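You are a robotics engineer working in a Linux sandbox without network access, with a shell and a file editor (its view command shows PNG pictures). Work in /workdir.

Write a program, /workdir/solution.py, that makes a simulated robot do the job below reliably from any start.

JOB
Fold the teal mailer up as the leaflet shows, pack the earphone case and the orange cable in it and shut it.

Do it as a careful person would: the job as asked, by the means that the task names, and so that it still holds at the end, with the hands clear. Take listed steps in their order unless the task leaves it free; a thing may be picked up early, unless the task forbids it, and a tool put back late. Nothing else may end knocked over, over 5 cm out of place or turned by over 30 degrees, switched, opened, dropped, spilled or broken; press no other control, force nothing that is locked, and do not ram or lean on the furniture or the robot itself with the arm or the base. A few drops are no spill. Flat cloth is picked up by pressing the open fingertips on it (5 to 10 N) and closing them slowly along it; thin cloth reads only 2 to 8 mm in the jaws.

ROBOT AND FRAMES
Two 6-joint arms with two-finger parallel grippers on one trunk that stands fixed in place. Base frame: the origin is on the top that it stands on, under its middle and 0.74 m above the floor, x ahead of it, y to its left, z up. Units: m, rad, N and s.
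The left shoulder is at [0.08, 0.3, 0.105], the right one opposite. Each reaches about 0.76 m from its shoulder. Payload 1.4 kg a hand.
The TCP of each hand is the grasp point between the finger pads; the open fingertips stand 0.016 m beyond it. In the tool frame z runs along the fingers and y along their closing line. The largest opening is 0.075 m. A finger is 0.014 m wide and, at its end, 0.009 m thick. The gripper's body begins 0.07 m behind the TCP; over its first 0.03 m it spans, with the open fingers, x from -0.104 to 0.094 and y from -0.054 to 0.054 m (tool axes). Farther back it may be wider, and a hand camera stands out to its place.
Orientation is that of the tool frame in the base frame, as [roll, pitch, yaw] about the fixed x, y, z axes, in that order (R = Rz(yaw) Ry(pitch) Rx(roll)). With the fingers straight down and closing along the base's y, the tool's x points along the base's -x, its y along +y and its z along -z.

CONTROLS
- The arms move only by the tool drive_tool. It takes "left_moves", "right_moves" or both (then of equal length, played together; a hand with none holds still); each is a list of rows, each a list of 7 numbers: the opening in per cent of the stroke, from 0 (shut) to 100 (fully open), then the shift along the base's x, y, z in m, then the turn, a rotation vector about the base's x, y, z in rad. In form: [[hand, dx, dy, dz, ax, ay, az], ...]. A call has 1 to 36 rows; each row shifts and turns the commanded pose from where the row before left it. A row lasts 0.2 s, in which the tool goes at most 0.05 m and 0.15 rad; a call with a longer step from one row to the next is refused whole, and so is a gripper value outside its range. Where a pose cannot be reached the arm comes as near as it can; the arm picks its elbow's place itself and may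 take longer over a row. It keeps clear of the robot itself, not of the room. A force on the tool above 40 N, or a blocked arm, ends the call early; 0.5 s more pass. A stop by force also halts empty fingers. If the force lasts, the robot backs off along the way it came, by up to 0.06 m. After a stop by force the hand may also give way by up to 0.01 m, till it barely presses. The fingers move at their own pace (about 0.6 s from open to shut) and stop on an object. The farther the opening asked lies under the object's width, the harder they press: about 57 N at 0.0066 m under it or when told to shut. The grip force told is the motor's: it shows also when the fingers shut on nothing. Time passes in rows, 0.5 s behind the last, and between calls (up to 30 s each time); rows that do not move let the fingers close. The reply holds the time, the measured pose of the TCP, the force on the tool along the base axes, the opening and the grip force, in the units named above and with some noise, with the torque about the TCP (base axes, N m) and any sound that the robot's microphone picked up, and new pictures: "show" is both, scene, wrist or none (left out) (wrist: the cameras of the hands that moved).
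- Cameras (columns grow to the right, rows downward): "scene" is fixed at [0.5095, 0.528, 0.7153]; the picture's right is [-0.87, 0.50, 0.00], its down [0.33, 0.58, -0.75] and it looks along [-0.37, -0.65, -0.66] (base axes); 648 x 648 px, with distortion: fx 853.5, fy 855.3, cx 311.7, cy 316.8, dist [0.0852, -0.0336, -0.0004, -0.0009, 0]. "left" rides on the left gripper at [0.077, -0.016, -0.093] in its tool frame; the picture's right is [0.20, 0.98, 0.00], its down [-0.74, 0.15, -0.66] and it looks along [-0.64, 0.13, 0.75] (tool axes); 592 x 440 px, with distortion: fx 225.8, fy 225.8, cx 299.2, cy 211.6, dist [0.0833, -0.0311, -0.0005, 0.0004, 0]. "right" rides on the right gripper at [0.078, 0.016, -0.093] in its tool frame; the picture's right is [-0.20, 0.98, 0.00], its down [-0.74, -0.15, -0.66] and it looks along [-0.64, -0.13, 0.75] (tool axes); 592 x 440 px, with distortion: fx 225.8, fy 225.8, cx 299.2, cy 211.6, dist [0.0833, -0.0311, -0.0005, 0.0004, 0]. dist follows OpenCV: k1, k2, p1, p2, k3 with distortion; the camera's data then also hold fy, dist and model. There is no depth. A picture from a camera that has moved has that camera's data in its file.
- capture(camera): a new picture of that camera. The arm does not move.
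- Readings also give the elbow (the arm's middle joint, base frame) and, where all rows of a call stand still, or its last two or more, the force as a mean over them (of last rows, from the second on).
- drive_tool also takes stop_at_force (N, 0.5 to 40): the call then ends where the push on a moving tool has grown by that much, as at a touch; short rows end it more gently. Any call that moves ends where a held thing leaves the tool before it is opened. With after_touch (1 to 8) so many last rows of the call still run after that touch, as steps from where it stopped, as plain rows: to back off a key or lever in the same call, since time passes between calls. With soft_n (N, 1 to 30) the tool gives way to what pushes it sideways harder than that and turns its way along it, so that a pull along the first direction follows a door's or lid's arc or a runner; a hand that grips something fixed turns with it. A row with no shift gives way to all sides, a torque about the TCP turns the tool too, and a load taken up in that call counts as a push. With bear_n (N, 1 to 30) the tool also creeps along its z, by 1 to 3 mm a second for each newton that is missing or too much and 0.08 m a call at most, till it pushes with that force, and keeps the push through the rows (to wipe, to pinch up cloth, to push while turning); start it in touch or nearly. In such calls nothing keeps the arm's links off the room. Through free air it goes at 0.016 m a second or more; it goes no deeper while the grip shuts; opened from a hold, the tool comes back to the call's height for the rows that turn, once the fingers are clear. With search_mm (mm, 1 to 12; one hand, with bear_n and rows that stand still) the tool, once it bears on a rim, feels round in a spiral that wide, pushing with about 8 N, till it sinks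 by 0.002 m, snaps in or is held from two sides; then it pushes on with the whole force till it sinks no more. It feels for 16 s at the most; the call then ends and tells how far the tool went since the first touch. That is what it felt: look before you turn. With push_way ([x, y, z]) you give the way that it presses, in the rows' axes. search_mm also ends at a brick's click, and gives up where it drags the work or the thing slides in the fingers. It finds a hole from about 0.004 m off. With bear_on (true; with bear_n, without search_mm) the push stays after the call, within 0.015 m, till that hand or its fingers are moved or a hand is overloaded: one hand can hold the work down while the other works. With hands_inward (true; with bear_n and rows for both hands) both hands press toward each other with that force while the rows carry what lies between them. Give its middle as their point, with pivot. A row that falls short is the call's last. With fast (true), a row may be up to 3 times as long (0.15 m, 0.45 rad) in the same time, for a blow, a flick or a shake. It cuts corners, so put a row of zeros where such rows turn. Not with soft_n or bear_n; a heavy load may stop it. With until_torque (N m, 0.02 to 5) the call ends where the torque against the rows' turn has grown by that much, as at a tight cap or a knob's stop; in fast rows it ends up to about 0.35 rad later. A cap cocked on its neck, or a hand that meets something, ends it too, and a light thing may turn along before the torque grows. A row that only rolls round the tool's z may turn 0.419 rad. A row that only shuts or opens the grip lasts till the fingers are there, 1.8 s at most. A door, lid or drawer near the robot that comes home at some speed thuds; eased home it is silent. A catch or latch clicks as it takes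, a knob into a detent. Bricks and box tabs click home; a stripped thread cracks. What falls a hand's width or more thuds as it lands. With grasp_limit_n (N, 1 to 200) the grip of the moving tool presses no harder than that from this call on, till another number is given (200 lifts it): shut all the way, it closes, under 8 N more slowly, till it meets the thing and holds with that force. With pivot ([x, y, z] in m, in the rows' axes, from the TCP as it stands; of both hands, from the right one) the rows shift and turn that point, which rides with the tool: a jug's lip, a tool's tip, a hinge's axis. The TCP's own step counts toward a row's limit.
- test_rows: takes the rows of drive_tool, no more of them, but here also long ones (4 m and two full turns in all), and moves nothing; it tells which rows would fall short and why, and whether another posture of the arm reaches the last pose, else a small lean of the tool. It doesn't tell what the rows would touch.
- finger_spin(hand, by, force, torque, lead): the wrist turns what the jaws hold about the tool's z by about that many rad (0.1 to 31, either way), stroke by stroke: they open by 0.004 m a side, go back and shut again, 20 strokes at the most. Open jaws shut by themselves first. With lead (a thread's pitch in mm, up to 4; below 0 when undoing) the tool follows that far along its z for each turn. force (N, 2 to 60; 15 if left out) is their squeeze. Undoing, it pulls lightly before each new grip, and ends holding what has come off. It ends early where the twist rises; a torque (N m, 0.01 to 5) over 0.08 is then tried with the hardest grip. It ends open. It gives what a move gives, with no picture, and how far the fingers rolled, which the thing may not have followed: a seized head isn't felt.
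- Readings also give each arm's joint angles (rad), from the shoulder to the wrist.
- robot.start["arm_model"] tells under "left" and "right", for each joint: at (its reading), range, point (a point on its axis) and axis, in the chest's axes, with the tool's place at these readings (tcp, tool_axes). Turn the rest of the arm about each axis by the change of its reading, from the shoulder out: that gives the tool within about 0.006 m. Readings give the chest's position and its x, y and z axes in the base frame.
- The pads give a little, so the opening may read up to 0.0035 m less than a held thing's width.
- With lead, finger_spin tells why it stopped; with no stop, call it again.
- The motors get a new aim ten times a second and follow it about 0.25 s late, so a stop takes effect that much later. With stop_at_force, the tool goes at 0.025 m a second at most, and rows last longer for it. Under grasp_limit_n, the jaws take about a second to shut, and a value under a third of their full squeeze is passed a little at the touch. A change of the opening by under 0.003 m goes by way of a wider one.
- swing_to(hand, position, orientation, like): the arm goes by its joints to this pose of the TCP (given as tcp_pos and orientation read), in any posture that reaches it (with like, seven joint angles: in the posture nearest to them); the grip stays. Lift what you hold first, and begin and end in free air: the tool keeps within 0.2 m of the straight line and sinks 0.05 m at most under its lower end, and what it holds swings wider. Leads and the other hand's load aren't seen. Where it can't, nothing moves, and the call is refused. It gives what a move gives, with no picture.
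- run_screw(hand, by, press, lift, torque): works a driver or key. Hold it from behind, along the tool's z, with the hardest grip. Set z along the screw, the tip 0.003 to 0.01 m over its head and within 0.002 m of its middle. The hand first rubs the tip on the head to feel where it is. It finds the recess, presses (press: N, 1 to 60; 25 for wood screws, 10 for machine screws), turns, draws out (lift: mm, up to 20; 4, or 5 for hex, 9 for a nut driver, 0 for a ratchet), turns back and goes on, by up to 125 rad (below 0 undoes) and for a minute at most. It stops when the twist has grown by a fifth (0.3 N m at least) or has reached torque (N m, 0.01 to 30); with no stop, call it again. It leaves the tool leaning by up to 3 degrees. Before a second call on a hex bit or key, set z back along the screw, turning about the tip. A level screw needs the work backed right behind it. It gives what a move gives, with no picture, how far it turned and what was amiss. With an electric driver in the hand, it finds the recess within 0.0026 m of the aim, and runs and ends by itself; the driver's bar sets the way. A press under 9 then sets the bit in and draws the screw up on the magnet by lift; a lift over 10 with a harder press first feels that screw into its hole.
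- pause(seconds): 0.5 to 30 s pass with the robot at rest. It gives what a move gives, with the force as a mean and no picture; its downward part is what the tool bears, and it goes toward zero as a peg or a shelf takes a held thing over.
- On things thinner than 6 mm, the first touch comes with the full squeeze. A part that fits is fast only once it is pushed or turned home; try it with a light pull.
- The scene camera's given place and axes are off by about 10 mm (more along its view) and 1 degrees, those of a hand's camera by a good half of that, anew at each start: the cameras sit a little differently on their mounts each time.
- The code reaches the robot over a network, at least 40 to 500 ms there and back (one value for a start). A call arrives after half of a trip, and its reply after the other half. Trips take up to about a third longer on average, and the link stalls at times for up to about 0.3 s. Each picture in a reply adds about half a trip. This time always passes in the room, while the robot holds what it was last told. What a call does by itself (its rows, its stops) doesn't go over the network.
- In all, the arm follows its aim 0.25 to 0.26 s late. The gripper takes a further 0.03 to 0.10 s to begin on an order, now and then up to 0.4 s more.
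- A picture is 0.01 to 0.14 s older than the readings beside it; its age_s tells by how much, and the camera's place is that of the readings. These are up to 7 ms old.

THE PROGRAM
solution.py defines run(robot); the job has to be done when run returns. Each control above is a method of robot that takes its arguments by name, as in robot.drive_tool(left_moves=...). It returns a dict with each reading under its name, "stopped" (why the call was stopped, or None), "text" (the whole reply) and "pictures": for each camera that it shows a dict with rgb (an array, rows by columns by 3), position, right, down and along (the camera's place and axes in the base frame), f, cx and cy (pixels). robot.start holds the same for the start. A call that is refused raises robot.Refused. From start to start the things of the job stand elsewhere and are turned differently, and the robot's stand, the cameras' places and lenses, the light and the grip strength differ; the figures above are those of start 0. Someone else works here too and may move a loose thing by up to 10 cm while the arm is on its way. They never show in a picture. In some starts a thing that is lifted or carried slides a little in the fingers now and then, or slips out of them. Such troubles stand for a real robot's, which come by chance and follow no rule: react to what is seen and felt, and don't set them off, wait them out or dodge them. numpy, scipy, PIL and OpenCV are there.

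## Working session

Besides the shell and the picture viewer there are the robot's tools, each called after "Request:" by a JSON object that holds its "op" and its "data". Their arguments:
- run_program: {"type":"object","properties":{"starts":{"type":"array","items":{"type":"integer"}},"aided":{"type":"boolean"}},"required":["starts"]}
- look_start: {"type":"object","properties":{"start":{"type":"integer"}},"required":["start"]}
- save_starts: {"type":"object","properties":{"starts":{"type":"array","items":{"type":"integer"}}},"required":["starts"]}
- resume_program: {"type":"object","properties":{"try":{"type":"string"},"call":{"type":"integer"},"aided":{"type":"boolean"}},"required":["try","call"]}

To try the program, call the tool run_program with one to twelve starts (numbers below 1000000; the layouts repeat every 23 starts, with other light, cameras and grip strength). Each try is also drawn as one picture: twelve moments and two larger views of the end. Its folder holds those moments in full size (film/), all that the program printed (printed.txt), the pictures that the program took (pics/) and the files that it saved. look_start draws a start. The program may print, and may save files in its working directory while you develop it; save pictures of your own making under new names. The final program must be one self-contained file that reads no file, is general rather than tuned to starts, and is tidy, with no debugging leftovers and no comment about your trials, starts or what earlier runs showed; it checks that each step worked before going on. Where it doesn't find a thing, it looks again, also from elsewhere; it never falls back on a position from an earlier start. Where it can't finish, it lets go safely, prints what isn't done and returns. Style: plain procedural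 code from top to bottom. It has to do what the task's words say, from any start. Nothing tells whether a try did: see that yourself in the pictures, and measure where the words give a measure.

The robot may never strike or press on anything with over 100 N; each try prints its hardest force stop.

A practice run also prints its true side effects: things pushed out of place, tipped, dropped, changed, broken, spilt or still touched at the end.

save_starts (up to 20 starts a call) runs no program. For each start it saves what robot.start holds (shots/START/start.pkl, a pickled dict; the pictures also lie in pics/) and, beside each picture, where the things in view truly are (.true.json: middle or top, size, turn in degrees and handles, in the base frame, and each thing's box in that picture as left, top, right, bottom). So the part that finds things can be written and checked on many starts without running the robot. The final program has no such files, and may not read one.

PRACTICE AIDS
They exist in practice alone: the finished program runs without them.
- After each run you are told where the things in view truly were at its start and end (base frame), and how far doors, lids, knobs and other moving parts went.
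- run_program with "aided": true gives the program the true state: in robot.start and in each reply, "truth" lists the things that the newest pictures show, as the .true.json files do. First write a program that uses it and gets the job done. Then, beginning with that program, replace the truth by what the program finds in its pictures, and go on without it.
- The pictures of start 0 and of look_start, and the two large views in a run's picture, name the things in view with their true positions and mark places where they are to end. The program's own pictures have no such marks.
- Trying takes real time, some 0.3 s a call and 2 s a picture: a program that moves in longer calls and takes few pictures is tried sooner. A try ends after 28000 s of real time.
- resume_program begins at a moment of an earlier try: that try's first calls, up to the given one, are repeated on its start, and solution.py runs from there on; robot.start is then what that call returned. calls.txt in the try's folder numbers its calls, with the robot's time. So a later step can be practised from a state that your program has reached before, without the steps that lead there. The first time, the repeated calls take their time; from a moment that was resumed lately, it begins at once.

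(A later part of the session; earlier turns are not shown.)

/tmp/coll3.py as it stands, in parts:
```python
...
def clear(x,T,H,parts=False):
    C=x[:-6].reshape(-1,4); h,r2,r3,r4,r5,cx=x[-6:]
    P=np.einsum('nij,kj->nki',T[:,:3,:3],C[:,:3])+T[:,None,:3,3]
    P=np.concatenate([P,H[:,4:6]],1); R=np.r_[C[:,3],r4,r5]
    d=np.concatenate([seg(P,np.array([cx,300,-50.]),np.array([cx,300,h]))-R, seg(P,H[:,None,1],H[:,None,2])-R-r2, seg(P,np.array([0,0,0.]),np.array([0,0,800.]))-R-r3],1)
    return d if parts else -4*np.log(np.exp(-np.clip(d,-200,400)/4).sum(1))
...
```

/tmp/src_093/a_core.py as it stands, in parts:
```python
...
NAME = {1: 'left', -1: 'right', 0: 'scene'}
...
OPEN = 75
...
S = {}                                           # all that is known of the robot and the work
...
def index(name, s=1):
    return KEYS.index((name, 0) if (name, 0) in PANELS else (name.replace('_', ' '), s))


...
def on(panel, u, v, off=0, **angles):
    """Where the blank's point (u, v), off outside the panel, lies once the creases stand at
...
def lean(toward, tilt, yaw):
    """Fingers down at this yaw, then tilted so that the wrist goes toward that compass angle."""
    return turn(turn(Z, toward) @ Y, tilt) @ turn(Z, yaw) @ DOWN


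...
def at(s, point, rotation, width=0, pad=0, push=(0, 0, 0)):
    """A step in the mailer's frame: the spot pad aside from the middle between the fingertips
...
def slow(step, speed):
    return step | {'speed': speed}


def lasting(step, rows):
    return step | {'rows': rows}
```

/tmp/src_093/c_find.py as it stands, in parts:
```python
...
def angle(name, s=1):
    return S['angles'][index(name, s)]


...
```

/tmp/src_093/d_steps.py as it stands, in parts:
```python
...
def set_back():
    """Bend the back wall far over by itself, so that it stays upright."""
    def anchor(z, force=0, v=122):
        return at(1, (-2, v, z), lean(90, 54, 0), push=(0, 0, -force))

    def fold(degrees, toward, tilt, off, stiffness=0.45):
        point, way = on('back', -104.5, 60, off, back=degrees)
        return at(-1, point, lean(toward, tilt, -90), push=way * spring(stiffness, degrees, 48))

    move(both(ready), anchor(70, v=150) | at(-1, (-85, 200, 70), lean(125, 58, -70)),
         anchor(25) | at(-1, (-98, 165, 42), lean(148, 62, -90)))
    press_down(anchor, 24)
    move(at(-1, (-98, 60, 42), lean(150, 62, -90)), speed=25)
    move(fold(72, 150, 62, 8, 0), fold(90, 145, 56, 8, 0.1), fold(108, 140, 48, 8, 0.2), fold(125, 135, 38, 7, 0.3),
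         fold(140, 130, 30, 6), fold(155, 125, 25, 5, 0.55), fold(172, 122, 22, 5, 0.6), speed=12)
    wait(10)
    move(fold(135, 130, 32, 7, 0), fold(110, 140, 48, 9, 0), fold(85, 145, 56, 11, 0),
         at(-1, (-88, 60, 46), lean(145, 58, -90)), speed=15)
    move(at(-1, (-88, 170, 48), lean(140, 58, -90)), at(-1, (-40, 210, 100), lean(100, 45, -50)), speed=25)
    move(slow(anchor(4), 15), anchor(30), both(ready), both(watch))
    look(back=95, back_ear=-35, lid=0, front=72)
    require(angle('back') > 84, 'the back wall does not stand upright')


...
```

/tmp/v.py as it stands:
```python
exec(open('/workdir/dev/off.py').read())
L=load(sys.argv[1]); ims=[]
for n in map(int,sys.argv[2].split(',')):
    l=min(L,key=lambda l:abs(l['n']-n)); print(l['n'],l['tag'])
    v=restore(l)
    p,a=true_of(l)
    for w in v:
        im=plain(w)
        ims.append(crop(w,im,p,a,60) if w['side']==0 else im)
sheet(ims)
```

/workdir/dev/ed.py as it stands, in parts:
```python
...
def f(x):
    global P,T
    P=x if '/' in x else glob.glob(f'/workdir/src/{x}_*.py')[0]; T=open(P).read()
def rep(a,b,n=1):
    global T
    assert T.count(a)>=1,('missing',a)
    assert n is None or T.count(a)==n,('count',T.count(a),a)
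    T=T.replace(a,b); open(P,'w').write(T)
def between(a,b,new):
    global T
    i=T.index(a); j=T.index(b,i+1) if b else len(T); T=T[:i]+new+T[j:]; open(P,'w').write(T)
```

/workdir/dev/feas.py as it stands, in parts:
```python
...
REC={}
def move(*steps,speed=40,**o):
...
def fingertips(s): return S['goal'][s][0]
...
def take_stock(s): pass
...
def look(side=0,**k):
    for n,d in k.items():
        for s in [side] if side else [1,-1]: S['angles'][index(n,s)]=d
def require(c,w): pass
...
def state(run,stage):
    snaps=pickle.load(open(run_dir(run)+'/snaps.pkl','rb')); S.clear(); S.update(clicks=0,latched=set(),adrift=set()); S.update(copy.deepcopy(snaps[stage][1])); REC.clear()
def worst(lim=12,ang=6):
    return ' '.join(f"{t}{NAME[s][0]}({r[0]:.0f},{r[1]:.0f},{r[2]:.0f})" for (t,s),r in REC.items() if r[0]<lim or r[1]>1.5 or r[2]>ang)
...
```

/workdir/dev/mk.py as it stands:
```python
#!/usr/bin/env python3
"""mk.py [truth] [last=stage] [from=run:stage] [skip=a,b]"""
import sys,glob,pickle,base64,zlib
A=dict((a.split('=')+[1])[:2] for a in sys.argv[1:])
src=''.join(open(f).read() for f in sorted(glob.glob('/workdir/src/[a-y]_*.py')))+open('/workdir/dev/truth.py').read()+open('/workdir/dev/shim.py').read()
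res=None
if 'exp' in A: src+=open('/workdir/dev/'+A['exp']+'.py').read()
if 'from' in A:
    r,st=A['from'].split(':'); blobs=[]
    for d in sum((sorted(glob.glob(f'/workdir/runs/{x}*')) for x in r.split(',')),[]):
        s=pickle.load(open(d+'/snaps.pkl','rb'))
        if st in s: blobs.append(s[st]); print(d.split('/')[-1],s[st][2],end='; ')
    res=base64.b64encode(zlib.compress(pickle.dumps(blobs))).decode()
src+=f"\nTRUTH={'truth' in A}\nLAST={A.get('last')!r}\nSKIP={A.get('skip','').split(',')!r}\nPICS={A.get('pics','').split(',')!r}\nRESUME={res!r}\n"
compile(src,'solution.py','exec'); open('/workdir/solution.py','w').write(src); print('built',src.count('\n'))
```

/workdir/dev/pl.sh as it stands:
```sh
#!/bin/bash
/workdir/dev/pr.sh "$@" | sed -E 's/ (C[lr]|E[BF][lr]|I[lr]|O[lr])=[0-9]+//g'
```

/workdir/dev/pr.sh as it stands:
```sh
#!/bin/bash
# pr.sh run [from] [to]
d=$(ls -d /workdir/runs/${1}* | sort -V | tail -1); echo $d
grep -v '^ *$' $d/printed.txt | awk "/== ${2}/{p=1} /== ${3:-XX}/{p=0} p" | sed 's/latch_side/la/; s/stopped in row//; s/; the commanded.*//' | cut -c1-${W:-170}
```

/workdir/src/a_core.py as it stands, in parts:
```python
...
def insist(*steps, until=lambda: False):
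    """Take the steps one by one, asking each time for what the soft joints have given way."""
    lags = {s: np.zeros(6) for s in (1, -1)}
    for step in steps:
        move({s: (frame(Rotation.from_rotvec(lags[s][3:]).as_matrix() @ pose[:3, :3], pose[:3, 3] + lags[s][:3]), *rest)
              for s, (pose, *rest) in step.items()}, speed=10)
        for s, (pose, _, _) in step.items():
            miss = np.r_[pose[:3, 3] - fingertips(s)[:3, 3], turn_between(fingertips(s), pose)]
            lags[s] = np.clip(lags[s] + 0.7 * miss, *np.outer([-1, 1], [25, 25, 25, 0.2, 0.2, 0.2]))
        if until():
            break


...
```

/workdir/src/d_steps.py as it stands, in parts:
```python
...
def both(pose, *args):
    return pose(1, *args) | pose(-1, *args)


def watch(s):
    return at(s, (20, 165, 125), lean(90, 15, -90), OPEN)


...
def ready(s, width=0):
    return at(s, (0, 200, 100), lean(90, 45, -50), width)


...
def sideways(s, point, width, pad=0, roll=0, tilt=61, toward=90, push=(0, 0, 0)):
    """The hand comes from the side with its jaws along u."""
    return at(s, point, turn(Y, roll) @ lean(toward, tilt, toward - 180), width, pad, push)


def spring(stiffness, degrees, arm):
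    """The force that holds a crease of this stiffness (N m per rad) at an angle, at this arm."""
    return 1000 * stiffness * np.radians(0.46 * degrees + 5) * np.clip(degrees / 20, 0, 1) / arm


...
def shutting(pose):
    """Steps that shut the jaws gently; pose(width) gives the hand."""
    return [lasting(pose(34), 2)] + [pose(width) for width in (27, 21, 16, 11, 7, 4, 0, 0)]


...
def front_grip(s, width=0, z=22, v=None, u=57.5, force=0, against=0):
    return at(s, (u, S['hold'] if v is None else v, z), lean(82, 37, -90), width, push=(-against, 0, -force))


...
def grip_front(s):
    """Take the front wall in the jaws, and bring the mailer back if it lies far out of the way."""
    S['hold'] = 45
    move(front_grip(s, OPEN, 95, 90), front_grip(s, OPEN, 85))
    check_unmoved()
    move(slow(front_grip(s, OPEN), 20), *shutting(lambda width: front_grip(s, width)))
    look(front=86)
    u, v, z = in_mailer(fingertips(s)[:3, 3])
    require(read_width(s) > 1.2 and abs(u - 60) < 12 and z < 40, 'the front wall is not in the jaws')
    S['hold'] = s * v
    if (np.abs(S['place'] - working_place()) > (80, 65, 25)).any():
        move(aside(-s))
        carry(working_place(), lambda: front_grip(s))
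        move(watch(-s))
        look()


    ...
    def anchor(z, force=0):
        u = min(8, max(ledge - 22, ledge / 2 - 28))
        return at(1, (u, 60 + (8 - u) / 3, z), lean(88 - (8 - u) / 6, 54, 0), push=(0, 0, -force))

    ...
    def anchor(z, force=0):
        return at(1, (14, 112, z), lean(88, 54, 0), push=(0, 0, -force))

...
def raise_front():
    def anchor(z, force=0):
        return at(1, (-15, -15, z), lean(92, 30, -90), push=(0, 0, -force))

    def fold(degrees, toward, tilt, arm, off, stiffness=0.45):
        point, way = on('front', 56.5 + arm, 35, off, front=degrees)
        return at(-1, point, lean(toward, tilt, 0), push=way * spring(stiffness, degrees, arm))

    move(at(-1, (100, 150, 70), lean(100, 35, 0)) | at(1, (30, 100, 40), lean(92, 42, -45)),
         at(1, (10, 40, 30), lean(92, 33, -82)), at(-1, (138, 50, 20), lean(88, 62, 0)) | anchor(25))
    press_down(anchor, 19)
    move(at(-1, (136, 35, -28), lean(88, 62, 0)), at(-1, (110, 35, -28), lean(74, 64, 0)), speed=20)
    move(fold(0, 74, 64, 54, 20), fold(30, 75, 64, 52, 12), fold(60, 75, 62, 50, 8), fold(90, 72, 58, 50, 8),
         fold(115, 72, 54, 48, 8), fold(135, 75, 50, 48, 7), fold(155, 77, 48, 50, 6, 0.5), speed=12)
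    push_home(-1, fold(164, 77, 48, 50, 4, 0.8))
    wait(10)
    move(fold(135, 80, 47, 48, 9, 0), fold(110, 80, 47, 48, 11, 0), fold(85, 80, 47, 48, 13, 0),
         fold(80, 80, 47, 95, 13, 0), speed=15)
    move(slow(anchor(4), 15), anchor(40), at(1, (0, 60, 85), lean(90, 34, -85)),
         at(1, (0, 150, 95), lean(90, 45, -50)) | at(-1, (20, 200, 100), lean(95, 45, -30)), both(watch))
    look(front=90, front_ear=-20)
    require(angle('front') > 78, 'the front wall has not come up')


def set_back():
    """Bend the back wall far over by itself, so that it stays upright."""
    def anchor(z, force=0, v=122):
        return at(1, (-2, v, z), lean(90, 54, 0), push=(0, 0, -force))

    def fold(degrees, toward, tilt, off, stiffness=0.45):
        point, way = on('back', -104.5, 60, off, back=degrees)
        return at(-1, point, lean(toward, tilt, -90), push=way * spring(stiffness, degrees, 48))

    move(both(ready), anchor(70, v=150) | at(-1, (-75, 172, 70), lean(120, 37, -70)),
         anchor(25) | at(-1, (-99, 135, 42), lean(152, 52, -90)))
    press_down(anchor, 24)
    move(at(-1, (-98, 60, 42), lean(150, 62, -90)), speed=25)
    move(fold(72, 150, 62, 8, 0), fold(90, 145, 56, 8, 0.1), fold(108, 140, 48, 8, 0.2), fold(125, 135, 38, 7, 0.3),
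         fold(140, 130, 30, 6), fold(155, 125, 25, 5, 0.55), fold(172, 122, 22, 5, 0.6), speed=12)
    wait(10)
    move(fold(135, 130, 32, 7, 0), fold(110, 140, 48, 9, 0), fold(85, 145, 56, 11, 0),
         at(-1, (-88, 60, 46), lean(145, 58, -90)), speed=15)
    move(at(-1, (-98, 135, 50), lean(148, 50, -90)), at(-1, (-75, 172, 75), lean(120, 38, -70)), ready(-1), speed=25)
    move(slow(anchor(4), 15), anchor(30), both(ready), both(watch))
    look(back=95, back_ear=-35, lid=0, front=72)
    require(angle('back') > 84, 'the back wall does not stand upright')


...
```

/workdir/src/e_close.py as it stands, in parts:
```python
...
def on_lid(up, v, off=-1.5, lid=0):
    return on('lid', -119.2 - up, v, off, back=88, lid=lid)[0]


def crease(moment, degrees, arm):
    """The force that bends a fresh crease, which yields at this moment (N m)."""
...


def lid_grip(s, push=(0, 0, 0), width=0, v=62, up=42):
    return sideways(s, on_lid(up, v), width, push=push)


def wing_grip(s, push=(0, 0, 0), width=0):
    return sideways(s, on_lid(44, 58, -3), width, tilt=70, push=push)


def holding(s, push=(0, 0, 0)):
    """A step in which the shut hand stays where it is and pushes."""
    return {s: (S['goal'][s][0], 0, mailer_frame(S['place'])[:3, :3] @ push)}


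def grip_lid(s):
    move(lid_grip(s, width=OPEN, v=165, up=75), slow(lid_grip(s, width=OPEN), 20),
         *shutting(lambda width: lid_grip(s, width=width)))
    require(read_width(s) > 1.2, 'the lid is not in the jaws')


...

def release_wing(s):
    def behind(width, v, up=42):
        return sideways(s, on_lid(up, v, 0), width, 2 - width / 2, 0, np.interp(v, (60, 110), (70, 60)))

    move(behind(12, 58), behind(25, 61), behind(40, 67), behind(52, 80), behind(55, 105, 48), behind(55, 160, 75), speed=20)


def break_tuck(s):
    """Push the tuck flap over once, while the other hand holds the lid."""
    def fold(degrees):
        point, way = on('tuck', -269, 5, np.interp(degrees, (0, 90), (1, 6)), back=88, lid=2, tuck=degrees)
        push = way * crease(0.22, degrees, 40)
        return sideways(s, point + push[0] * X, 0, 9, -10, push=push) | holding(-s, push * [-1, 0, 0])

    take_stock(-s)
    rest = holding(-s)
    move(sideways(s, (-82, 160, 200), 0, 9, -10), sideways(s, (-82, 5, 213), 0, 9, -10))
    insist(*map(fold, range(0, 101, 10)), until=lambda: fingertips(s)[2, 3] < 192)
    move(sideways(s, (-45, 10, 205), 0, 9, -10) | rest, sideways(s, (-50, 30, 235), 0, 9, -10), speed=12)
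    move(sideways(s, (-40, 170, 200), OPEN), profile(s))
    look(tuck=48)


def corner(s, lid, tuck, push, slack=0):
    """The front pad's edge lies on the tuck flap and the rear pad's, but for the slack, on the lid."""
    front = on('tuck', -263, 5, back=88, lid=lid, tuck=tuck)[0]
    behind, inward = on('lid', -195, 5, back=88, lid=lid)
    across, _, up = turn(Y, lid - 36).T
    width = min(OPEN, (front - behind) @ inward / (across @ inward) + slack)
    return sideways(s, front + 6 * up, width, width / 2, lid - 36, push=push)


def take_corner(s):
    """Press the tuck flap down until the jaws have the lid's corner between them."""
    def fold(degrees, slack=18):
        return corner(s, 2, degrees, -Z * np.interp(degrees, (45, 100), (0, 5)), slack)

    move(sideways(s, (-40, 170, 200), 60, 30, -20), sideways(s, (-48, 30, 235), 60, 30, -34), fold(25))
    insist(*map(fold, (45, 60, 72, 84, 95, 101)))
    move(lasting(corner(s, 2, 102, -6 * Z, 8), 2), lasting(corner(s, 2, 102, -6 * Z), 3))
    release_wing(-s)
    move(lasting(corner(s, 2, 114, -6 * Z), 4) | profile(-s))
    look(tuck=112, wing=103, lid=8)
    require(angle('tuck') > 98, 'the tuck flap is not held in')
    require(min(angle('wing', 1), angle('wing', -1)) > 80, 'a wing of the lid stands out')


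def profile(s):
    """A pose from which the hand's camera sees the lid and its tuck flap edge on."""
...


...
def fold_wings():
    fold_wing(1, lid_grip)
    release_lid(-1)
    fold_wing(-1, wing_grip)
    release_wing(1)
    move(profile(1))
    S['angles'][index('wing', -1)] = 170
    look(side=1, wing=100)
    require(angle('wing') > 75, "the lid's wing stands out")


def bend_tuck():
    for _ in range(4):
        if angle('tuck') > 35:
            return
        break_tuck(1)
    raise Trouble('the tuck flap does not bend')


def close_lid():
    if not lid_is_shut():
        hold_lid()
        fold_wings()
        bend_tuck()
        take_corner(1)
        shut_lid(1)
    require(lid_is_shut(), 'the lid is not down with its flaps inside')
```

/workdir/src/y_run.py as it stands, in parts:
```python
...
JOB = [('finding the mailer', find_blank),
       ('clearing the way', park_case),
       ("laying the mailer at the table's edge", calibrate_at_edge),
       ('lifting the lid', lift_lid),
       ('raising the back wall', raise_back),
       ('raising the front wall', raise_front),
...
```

```bash
cd /workdir; cp -r src /tmp/src_095; cat dev/ed.py; cat > /tmp/e1.py <<'EOF'
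exec(open('/workdir/dev/ed.py').read())
f('d')
rep("""    move(both(ready), anchor(70, v=150) | at(-1, (-75, 172, 70), lean(120, 37, -70)),
         anchor(25) | at(-1, (-99, 135, 42), lean(152, 52, -90)))""",
"""    move(both(ready), anchor(70, v=150) | at(-1, (-85, 200, 70), lean(125, 58, -70)),
         anchor(25) | at(-1, (-98, 165, 42), lean(148, 62, -90)))""")
rep("""    move(at(-1, (-98, 135, 50), lean(148, 50, -90)), at(-1, (-75, 172, 75), lean(120, 38, -70)), ready(-1), speed=25)""",
"""    move(at(-1, (-88, 170, 48), lean(140, 58, -90)), at(-1, (-40, 210, 100), lean(100, 45, -50)), speed=25)""")
rep("at(s, (20, 165, 125), lean(90, 15, -90), OPEN)","at(s, (22, 172, 125), lean(90, 15, -90), OPEN)")
rep("move(front_grip(s, OPEN, 95, 90), front_grip(s, OPEN, 85))","move(front_grip(s, OPEN, 115, 160), front_grip(s, OPEN, 95, 90), front_grip(s, OPEN, 85))")
rep("""        return at(-1, point, lean(toward, tilt, 0), push=way * spring(stiffness, degrees, arm))
""","""        return at(-1, point, lean(toward, tilt, np.interp(degrees, (0, 60), (18, 0))), push=way * spring(stiffness, degrees, arm))
""")
rep("at(-1, (138, 50, 20), lean(88, 62, 0))","at(-1, (138, 50, 20), lean(88, 62, 18))")
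rep("move(at(-1, (136, 35, -28), lean(88, 62, 0)), at(-1, (110, 35, -28), lean(74, 64, 0)), speed=20)",
    "move(at(-1, (136, 35, -28), lean(88, 62, 18)), at(-1, (110, 35, -28), lean(74, 64, 18)), speed=20)")
f('a')
rep("[25, 25, 25, 0.2, 0.2, 0.2]","[35, 35, 35, 0.2, 0.2, 0.2]")
f('e')
rep('''def lid_grip(s, push=(0, 0, 0), width=0, v=62, up=42):
    return sideways(s, on_lid(up, v), width, push=push)
''','''def lid_grip(s, push=(0, 0, 0), width=0, v=62, up=42, ahead=0):
    return sideways(s, on_lid(up, v) + ahead * X, width, push=push)
''')
rep('''def wing_grip(s, push=(0, 0, 0), width=0):
    return sideways(s, on_lid(44, 58, -3), width, tilt=70, push=push)
''','''def wing_grip(s, push=(0, 0, 0), width=0, up=44):
    return sideways(s, on_lid(up, 58, -3), width, tilt=70, push=push)
''')
rep('''    move(lid_grip(s, width=OPEN, v=165, up=75), slow(lid_grip(s, width=OPEN), 20),
         *shutting(lambda width: lid_grip(s, width=width)))
''','''    """Come from the side with the lid and its wing between the jaws, and set the lid upright in shutting them."""
    rims = [on('wing', -176, v, back=angle('back'), lid=angle('lid'), wing=angle('wing', s))[0] for v in (82, 135)]
    ahead = np.mean(rims, 0)[0] - on_lid(57, 0)[0]
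    move(lid_grip(s, width=OPEN, v=165, up=75, ahead=ahead), slow(lid_grip(s, width=OPEN, ahead=ahead), 20),
         *shutting(lambda width: lid_grip(s, width=width, ahead=ahead * width / 50)))
''')
rep('''def release_wing(s):
    def behind(width, v, up=42):
        return sideways(s, on_lid(up, v, 0), width, 2 - width / 2, 0, np.interp(v, (60, 110), (70, 60)))

    move(behind(12, 58), behind(25, 61), behind(40, 67), behind(52, 80), behind(55, 105, 48), behind(55, 160, 75), speed=20)
''','''def release_wing(s, up):
    def behind(width, v, higher=0):
        return sideways(s, on_lid(up + higher, v, 0), width, 2 - width / 2, 0, np.interp(v, (60, 110), (70, 60)))

    move(behind(12, 58), behind(25, 61), behind(40, 67), behind(52, 80), behind(55, 105, 6), behind(55, 160, 30), speed=20)
''')
between('def break_tuck(s):','def corner(','''def break_tuck(s):
    """Push the tuck flap over, while the other hand holds the lid; returns whether it went all the way."""
    def fold(degrees):
        arm = np.interp(degrees, (30, 90), (45, 32))
        point, way = on('tuck', -229 - arm, 5, np.interp(degrees, (0, 90), (1, 5)), back=88, lid=2, tuck=degrees)
        push = way * crease(0.22, degrees, arm)
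        return sideways(s, point + push[0] * X, 0, 9, -10, push=push) | holding(-s, push * [-1, 0, 0])

    def far_enough():
        return fingertips(s)[2, 3] < 183

    take_stock(-s)
    rest = holding(-s)
    move(sideways(s, (-82, 160, 205), 0, 9, -10), sideways(s, (-82, 5, 217), 0, 9, -10))
    insist(*map(fold, (0, 10, 20, 30, 40, 50, 60, 70, 80, 90, 98, 104)), until=far_enough)
    bent = far_enough()
    move(sideways(s, (-45, 10, 205), 0, 9, -10) | rest, sideways(s, (-50, 30, 235), 0, 9, -10), speed=12)
    move(sideways(s, (-40, 170, 200), OPEN), profile(s))
    look(tuck=42)
    return bent and angle('tuck') > 25


''')
rep('''    insist(*map(fold, (45, 60, 72, 84, 95, 101)))
    move(lasting(corner(s, 2, 102, -6 * Z, 8), 2), lasting(corner(s, 2, 102, -6 * Z), 3))
    release_wing(-s)
''','''    insist(*map(fold, (45, 60, 72, 84, 95, 102, 104)), fold(104, 8), fold(104, 0))
    move(lasting(corner(s, 2, 106, -7 * Z), 3))
    release_wing(-s, 78)
''')
rep('''    release_wing(1)
''','''    move(wing_grip(-1, width=15), *[wing_grip(-1, width=width, up=80) for width in (15, 11, 7, 4, 0, 0)], speed=12)
    release_wing(1, 42)
''')
between('def bend_tuck():','def close_lid','')
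rep('''        bend_tuck()
''','''        require(any(break_tuck(1) for _ in range(3)), 'the tuck flap does not bend')
''')
EOF
python3 /tmp/e1.py; cat > /tmp/f8.py <<'EOF'
exec(open('/workdir/dev/feas.py').read())
def bring_to_edge(least_x=0): S['place']=np.array([max(S['edge']-17,least_x),32,0.])
def spot(t,v): return np.array({'earphone case':(232,295,100,.8),'orange cable':(200,-420,70,.8)}[t],float)
def reachable(*a): return True
def find(t): return spot(t,0)
def insist(*steps,until=None): move(*steps)
def press_side(s,c): _ps(s,c); S['clicks']+=2
exec(open('/workdir/src/d_steps.py').read().split('def press_side')[1].split('def roll_side')[0].join(['def _ps','']))
for e in map(int,sys.argv[1:]):
    state('092_start25','back'); S['views']=[]; S['edge']=e; S['errors']={s:np.zeros(12) for s in NAME}; print('EDGE',e)
    for w,fn,*a in JOB[3:]:
        REC.clear(); 
        if 'left wall' in w: S['angles'][index('back')]=75; S['angles'][index('wing',1)]=20
        fn(*a); print('  ',w,S['place'],worst(14,9))
EOF
python3 /tmp/f8.py 375 350
```

```text
"""exec me; then f('d'); rep(a,b); saved at once"""
import glob
def f(x):
    global P,T
    P=x if '/' in x else glob.glob(f'/workdir/src/{x}_*.py')[0]; T=open(P).read()
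def rep(a,b,n=1):
    global T
    assert T.count(a)>=1,('missing',a)
    assert n is None or T.count(a)==n,('count',T.count(a),a)
    T=T.replace(a,b); open(P,'w').write(T)
def between(a,b,new):
    global T
    i=T.index(a); j=T.index(b,i+1) if b else len(T); T=T[:i]+new+T[j:]; open(P,'w').write(T)
EDGE 375
   lifting the lid [358.  32.   0.] 
   raising the back wall [358.  32.   0.] 
   raising the front wall [358.  32.   0.] 
   setting the back wall upright [358.  32.   0.] 
   folding in the left ears [305.   0. -14.] 
   folding in the right ears [305.   0.  14.] 
   rolling the left wall [297.  25.  12.] 
   rolling the right wall [297. -25. -12.] 
   squaring the box [305.   0.   0.] 
   packing the earphone case [305.   0.   0.] 
   packing the orange cable [305.   0.   0.] 
   shutting the lid [305.   0.   0.] 
EDGE 350
   lifting the lid [333.  32.   0.] lift_lid:11r(8,0,0)
   raising the back wall [333.  32.   0.] 
   raising the front wall [333.  32.   0.] 
   setting the back wall upright [333.  32.   0.] set_back:9r(3,0,0) set_back:18r(10,0,0)
   folding in the left ears [305.   0. -14.] 
   folding in the right ears [305.   0.  14.] 
   rolling the left wall [297.  25.  12.] 
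   rolling the right wall [297. -25. -12.] 
   squaring the box [305.   0.   0.] 
   packing the earphone case [305.   0.   0.] 
   packing the orange cable [305.   0.   0.] 
   shutting the lid [305.   0.   0.] 
```

```bash
cd /workdir; python3 /tmp/v.py 092_start54 395 && echo ok
```

```text
395 break_tuck:13
ok
```

View /tmp/a.png

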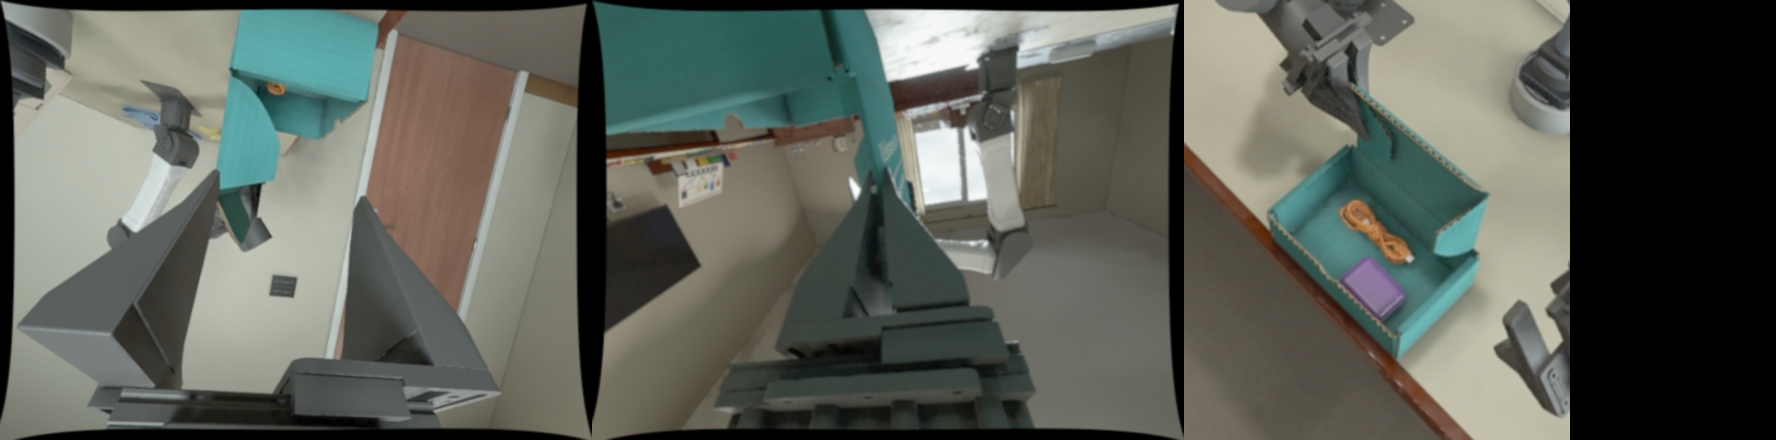

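```bash
cd /workdir; cat > /tmp/e2.py <<'EOF'
exec(open('/workdir/dev/ed.py').read())
f('e')
rep("wing_grip(-1, width=width, up=80)","wing_grip(-1, width=width, up=68)")
rep("release_wing(-s, 78)","release_wing(-s, 66)")
rep("on_lid(up, 58, -3)","on_lid(up, 58 + (up - 44) / 8, -3)")
rep("move(behind(12, 58), behind(25, 61),","move(behind(12, 60), behind(25, 62),")
EOF
python3 /tmp/e2.py; python3 dev/mk.py from=095_start42,092_start59:lid
```

```text
095_start42 444; 092_start59 353; built 1770
```

Request:
{"op": "resume_program", "data": {"try": "095_start42", "call": 444, "aided": true}}

```text
start 42: the program ran to its end; ended at 944 s after 53 calls; force stops 1, the hardest at 40 N; side effects: none; picture: runs/096_start42/film.png
truly, at the start (base frame, m): teal mailer middle [0.257, -0.153, 0.002], turned 69.0 degrees; earphone case middle [0.131, 0.174, 0.01], turned 73.0 degrees; teal mailer inside top [0.253, -0.152, 0.003], turned 69.0 degrees; orange cable middle [0.136, -0.447, 0.009], turned -179.0 degrees; teal mailer left front ear middle [0.298, -0.292, 0.002], turned to -0.0 degrees (shut 90.0, open 0.0); teal mailer front wall middle [0.339, -0.184, 0.002], turned to 0.0 degrees (shut 90.0, open 0.0); teal mailer left outer wall middle [0.213, -0.27, 0.002], turned to -0.0 degrees (shut 90.0, open 0.0); teal mailer left wall top middle [0.201, -0.303, 0.002], turned to 0.0 degrees (shut 90.0, open 0.0); teal mailer left inner wall middle [0.189, -0.335, 0.002], turned to 0.0 degrees (shut 90.0, open 0.0); teal mailer right front ear middle [0.379, -0.076, 0.002], turned to -0.0 degrees (shut 90.0, open 0.0); teal mailer right inner wall middle [0.325, 0.028, 0.002], turned to 0.0 degrees (shut 90.0, open 0.0); teal mailer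 left back ear middle [0.135, -0.23, 0.002], turned to 0.0 degrees (shut 90.0, open 0.0); teal mailer right outer wall middle [0.301, -0.036, 0.002], turned to -0.0 degrees (shut 90.0, open 0.0); teal mailer back wall middle [0.174, -0.122, 0.002], turned to -0.0 degrees (shut 90.0, open 0.0); teal mailer right wall top middle [0.313, -0.004, 0.002], turned to 0.0 degrees (shut 90.0, open 0.0); teal mailer right back ear middle [0.216, -0.015, 0.002], turned to 0.0 degrees (shut 90.0, open 0.0)
truly, at the end (base frame, m): teal mailer middle [0.251, 0.083, 0.002], turned 69.0 degrees; earphone case middle [0.232, 0.312, 0.01], turned 101.0 degrees; teal mailer inside top [0.247, 0.085, 0.003], turned 69.0 degrees; orange cable middle [0.136, -0.447, 0.009], turned -179.0 degrees; teal mailer right lid wing middle [0.174, 0.226, 0.1], turned to -0.4 degrees (shut 90.0, open 0.0); teal mailer right back ear middle [0.224, 0.217, 0.027], turned to -0.2 degrees (shut 90.0, open 0.0); teal mailer right inner wall middle [0.32, 0.264, 0.002], turned to 0.0 degrees (shut 90.0, open 0.0); teal mailer right wall top middle [0.308, 0.233, 0.002], turned to -0.0 degrees (shut 90.0, open 0.0); teal mailer right outer wall middle [0.296, 0.2, 0.002], turned to 0.0 degrees (shut 90.0, open 0.0); teal mailer lid middle [0.136, 0.127, 0.099], turned to -0.4 degrees (shut 90.0, open 0.0); teal mailer tuck flap middle [0.093, 0.144, 0.168], turned to -0.0 degrees (shut 90.0, open 0.0); teal mailer right front ear middle [0.373, 0.159, 0.002], turned to 0.1 degrees (shut 90.0, open 0.0); teal mailer back wall middle [0.181, 0.11, 0.028], turned to 56.2 degrees (shut 90.0, open 0.0); teal mailer left inner wall middle [0.181, -0.098, 0.002], turned to 0.1 degrees (shut 90.0, open 0.0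); teal mailer left front ear middle [0.29, -0.055, 0.002], turned to 0.1 degrees (shut 90.0, open 0.0); teal mailer left wall top middle [0.193, -0.066, 0.002], turned to 0.6 degrees (shut 90.0, open 0.0)
truly, parts that move: teal mailer left front ear turns from 90 (shut) to 0 (open) degrees: -0 at the start, -4.4 to 0.3 on the way, 0.1 at the end; teal mailer front wall turns from 90 (shut) to 0 (open) degrees: 0 at the start, -5 to 0.2 on the way, 0.1 at the end; teal mailer left outer wall turns from 90 (shut) to 0 (open) degrees: -0 at the start, -1.8 to 0.4 on the way, 0 at the end; teal mailer left wall top turns from 90 (shut) to 0 (open) degrees: 0 at the start, 0 to 0.8 on the way, 0.6 at the end; teal mailer left inner wall turns from 90 (shut) to 0 (open) degrees: 0 at the start, 0 to 0.1 on the way, 0.1 at the end; teal mailer right front ear turns from 90 (shut) to 0 (open) degrees: -0 at the start, -3.7 to 0.1 on the way, 0.1 at the end; teal mailer right inner wall turns from 90 (shut) to 0 (open) degrees: 0 at the start, 0 to 0.1 on the way, 0 at the end; teal mailer left back ear turns from 90 (shut) to 0 (open) degrees: 0 at the start, -8.6 to 0.2 on the way, -2.2 at the end
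```

```bash
cd /workdir; head -c 1500 runs/096_start42/printed.txt; head -5 runs/096_start42/calls.txt | cut -c1-200; W=150 dev/pl.sh 095_start42 find back | grep -v REACH | head -50
```

```text
== lid 444 t827
   REACH right  row 3 (row 3: joint 4 at its end (1 is at the shoulder); short by 0.013 m and 0.105 rad)
[446] grip_lid:4 r(46,-143,109) e(-21,-17,2) w0 | 231,81,-23 tilt2 B=56 EBr=-2 Wr=7
Trouble in shutting the lid: the lid is not in the jaws
   REACH left   row 1 (row 1: joint 4 at its end (1 is at the shoulder); short by 0.011 m and 0.035 rad)
[448] withdraw:16 l(191,-34,158) e(-2,-3,-6) w75 | 233,78,-23  
[449] withdraw:16 r(44,-209,169) e(-22,-16,4) w25 | 233,78,-23  
[450] withdraw:19 l(52,164,154) e(-4,-2,-4) w75 | 233,78,-23  
[451] withdraw:19 r(98,-275,173) e(-21,-13,4) w25 | 233,78,-23  
[452] withdraw:20 l(-63,205,138) e(-5,-1,-2) w75 r(147,-342,146) e(-22,-15,6) w75 | 233,78,-23  
Trouble in shutting the lid: the mailer is not seen lying as it should
[457] withdraw:16 l(-67,210,220) e(-3,0,-7) w75 | 233,78,-23  
   REACH right  row 6 (row 6: joint 4 at its end (1 is at the shoulder); short by 0.006 m and 0.0 rad)
   REACH right  row 2 (row 2: joint 4 at its end (1 is at the shoulder); short by 0.014 m and 0.07 rad)
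   REACH right  row 2 (row 2: joint 4 at its end (1 is at the shoulder); short by 0.016 m and 0.052 rad)
   REACH right  row 2 (row 2: joint 4 at its end (1 is at the shoulder); short by 0.017 m and 0.052 rad)
   REACH right  row 2 (row 2: joint 4 at its end (1 is at the shoulder); short by 0.01 m and 0.017 rad)
   REACH right  row 2 (row 2: joint 4 at its end (1 is at the shoulder); short by 0.01 m and 0.035 rad)
[463] withdraw:16 r(11 3.0 s drive_tool
2 4.3 s pause
3 4.6 s capture
4 5.2 s capture
5 5.5 s capture
/workdir/runs/095_start42
== find 0 t0
[1] find_blank:2 l(-163,412,149) e(2,1,-1) w75 r(48,-128,150) e(6,2,0) w75 | 257,-153,-21  
[6] calibrate:3 l(-63,173,110) e(0,2,0) w75 r(51,-128,112) e(-1,-1,2) w75 | 257,-153,-21  
[10] calibrate:3 l(-50,166,88) e(0,-1,-2) w75 r(58,-114,92) e(0,0,2) w75 | 257,-153,-21  
[14] calibrate:3 l(-55,121,100) e(-1,0,0) w75 r(25,-84,99) e(0,0,-1) w75 | 257,-153,-21  
FIT 0.96
CAL [ 231.4 -156.6  -22.5] [ 257. -153.  -21.] edge 347.32000000000005 [ 1.3 -0.1  1.3  1.  -0.9 -0.1] [-0.7 -0.4  2.1  5.6  1.5 -0.3] [ 6.1 -1.4  4.3
== park 17 t21
   SPOT earphone case [120.3 176.9  71.6   0.9] ('114,174,10', 71)
   SPOT earphone case [120.3 176.9  71.6   0.9] ('114,174,10', 71)
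[23] pick_up:5 l(-230,263,70) e(0,-2,0) w75 | 231,-157,-23  
   SPOT earphone case [117.5 176.5  71.6   0.9] ('114,174,10', 71)
[26] pick_up:12 l(-233,263,5) e(0,-1,1) w75 | 231,-157,-23  
[27] pick_up:13 l(-233,264,5) e(0,0,1) w61 | 231,-157,-23  
[28] pick_up:14 l(-232,264,67) e(0,0,-3) w61 | 231,-157,-23  
[29] put_down:1 l(-172,417,4) e(0,0,1) w61 | 231,-157,-23  
[30] put_down:2 l(-174,417,68) e(-1,-1,-2) w75 | 231,-157,-23  
   SPOT earphone case [232.4 297.8  99.    0.9] ('230,299,10', 100)
== edge 32 t44
[33] drag:16 l(84,169,72) e(2,1,2) w0 r(82,-169,71) e(0,-1,1) w0 | 231,-157,-23  
[37] LOOK drag:17 231,-157,-23  || off -2,-2,0  [0.92]
[38] drag:20 l(84,165,-8) e(1,0,4) w0 r(80,-171,-3) e(0,0,9) w0 | 231,-157,-23  
[39] drag:22 l(86,147,-2) e(4,18,8) w0 r(81,-154,-2) e(0,-19,3) w0 | 231,-157,-23  
[40] carry:6 l(90,146,-16) e(-3,12,-4) w0 r(85,-145,-8) e(-1,-15,1) w0 | 326,28,1  EFl=-4 EFr=-4
[41] drag:25 l(94,172,66) e(0,2,-4) w0 r(86,-170,70) e(1,-1,0) w0 | 326,29,1  EFl=-2 EFr=-2
[45] LOOK drag:26 326,29,1 EFl=-2 EFr=-2 || off 2,0,0  [0.95]
[46] calibrate:3 l(-37,110,109) e(1,-1,-1) w75 r(-40,-112,112) e(-2,-2,2) w75 | 326,29,1  
[50] calibrate:3 l(0,132,57) e(-2,0,0) w50 r(2,-131,57) e(0,0,-1) w50 | 326,29,1  
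[54] calibrate:3 l(-28,201,69) e(0,0,-1) w75 r(-31,-200,70) e(-2,0,0) w75 | 326,29,1  
[58] calibrate:3 l(2,150,59) e(0,0,-1) w75 r(1,-151,59) e(-1,-1,-1) w75 | 326,29,1  
[62] calibrate:3 l(1,201,99) e(-1,0,-1) w75 r(2,-200,101) e(0,0,1) w75 | 326,29,1  
FIT 0.95
CAL [327.2  26.2   0.9] [347.  35.   3.] edge 347.94000000000005 [ 2.  -0.1  1.1  0.9 -0.5 -0.1] [-1.1 -0.5  2.4  5.8  1.4 -0.4] [ 2.9 -5.   4.8  0.1 
[66] calibrate_at_edge:7 l(20,165,124) e(0,0,-1) w75 r(19,-165,125) e(-1,0,0) w75 | 327,26,1  
== lift 66 t99
[67] lift_lid:11 l(103,60,28) e(-1,0,3) w0 r(-161,-138,50) e(1,2,4) w75 | 327,26,1  
[68] lift_lid:13 l(103,60,-12) e(0,0,6) w0 | 328,26,1 tilt11 
[69] lift_lid:14 r(-160,-89,49) e(4,1,3) w75 | 328,26,1 tilt11 
[70] lift_lid:15 l(7,60,44) e(0,0,-1) w0 | 328,26,1 tilt8 
[71] press_down:2 l(6,61,-1) e(-2,1,-3) w0 | 327,26,1  B=7 L=2 Wr=11
[72] lift_lid:17 r(-105,-161,102) e(-3,1,1) w75 | 326,27,0  B=48 Wr=8
[73] lift_lid:20 l(19,164,124) e(1,0,-1) w75 r(23,-165,126) e(-1,1,1) w75 | 326,27,0  
[77] LOOK lift_lid:21 326,27,0 B=49 EFl=-2 Wr=8 || off 0,0,0  [0.94]
```

View /workdir/runs/096_start42/film.png

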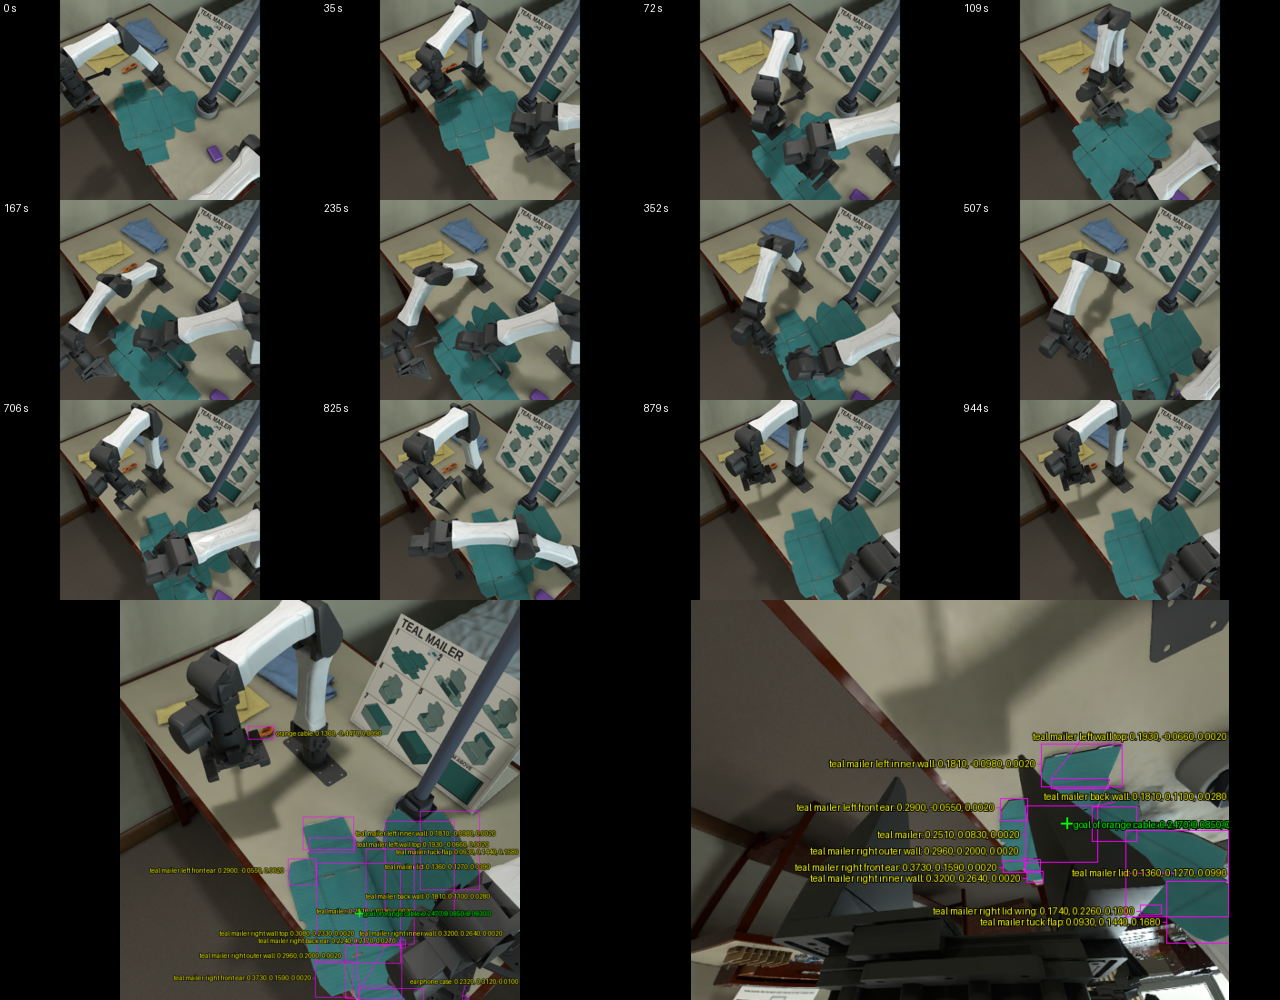

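Request:
{"op": "resume_program", "data": {"try": "092_start59", "call": 353, "aided": true}}

```text
start 59: the program ran to its end; ended at 851 s after 154 calls; force stops 0; side effects: none; picture: runs/097_start59/film.png
truly, at the start (base frame, m): teal mailer middle [0.227, -0.117, 0.002], turned 98.0 degrees; earphone case middle [0.14, 0.186, 0.01], turned 88.0 degrees; teal mailer inside top [0.223, -0.118, 0.003], turned 98.0 degrees; orange cable middle [0.196, -0.425, 0.009], turned -176.0 degrees; yellow cloth middle [0.181, -0.615, 0.006]; blue towel middle [-0.093, -0.617, 0.01]; teal mailer right inner wall middle [0.201, 0.075, 0.002], turned to 0.0 degrees (shut 90.0, open 0.0); teal mailer right front ear middle [0.297, 0.008, 0.002], turned to -0.0 degrees (shut 90.0, open 0.0); teal mailer right wall top middle [0.205, 0.041, 0.002], turned to 0.0 degrees (shut 90.0, open 0.0); teal mailer left inner wall middle [0.254, -0.31, 0.002], turned to 0.0 degrees (shut 90.0, open 0.0); teal mailer right outer wall middle [0.21, 0.006, 0.002], turned to -0.0 degrees (shut 90.0, open 0.0); teal mailer left wall top middle [0.249, -0.276, 0.002], turned to 0.0 degrees (shut 90.0, open 0.0); teal mailer left back ear middle [0.157, -0.243, 0.002], turned to 0.0 degrees (shut 90.0, open 0.0); teal mailer left outer wall middle [0.245, -0.241, 0.002], turned to -0.0 degrees (shut 90.0, open 0.0); teal mailer left lid wing middle [0.069, -0.246, 0.002], turned to 0.0 degrees (shut 90.0, open 0.0); teal mailer front wall middle [0.314, -0.105, 0.002], turned to 0.0 degrees (shut 90.0, open 0.0)
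truly, at the end (base frame, m): teal mailer middle [0.286, -0.014, 0.002], turned 82.0 degrees; earphone case middle [0.315, 0.012, 0.013], turned 84.0 degrees; teal mailer left wall top middle [0.273, -0.103, 0.065], turned to 84.1 degrees (shut 90.0, open 0.0); teal mailer left lid wing middle [0.278, -0.09, 0.077], turned to 103.2 degrees (shut 90.0, open 0.0); teal mailer left outer wall middle [0.272, -0.107, 0.033], turned to 89.6 degrees (shut 90.0, open 0.0); teal mailer left front ear middle [0.306, -0.108, 0.033], turned to 89.5 degrees (shut 90.0, open 0.0); teal mailer right wall top middle [0.298, 0.075, 0.065], turned to 86.6 degrees (shut 90.0, open 0.0); teal mailer right lid wing middle [0.299, 0.061, 0.077], turned to 103.2 degrees (shut 90.0, open 0.0); teal mailer right outer wall middle [0.299, 0.079, 0.033], turned to 89.6 degrees (shut 90.0, open 0.0); teal mailer right inner wall middle [0.298, 0.071, 0.034], turned to 92.7 degrees (shut 90.0, open 0.0); teal mailer right front ear middle [0.331, 0.07, 0.033], turned to 89.5 degrees (shut 90.0, open 0.0); teal mailer tuck flap middle [0.347, -0.023, 0.133], turned to 22.5 degrees (shut 90.0, open 0.0); teal mailer lid middle [0.276, -0.013, 0.096], turned to 54.0 degrees (shut 90.0, open 0.0); teal mailer front wall middle [0.344, -0.022, 0.033], turned to 85.9 degrees (shut 90.0, open 0.0); teal mailer back wall middle [0.23, -0.006, 0.033], turned to 91.2 degrees (shut 90.0, open 0.0); yellow cloth middle [0.181, -0.615, 0.006]
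truly, parts that move: teal mailer right inner wall turns from 90 (shut) to 0 (open) degrees: 0 at the start, 0 to 110.9 on the way, 92.7 at the end; teal mailer right front ear turns from 90 (shut) to 0 (open) degrees: -0 at the start, -41.9 to 155.3 on the way, 89.5 at the end; teal mailer right wall top turns from 90 (shut) to 0 (open) degrees: 0 at the start, 0 to 95.8 on the way, 86.6 at the end; teal mailer left inner wall turns from 90 (shut) to 0 (open) degrees: 0 at the start, 0 to 109 on the way, 95.2 at the end; teal mailer right outer wall turns from 90 (shut) to 0 (open) degrees: -0 at the start, -0.1 to 91.3 on the way, 89.6 at the end; teal mailer left wall top turns from 90 (shut) to 0 (open) degrees: 0 at the start, 0 to 96.4 on the way, 84.1 at the end; teal mailer left back ear turns from 90 (shut) to 0 (open) degrees: 0 at the start, -69.6 to 170.1 on the way, 89.5 at the end; teal mailer left outer wall turns from 90 (shut) to 0 (open) degrees: -0 at the start, -0 to 90.7 on the way, 89.6 at the end
```

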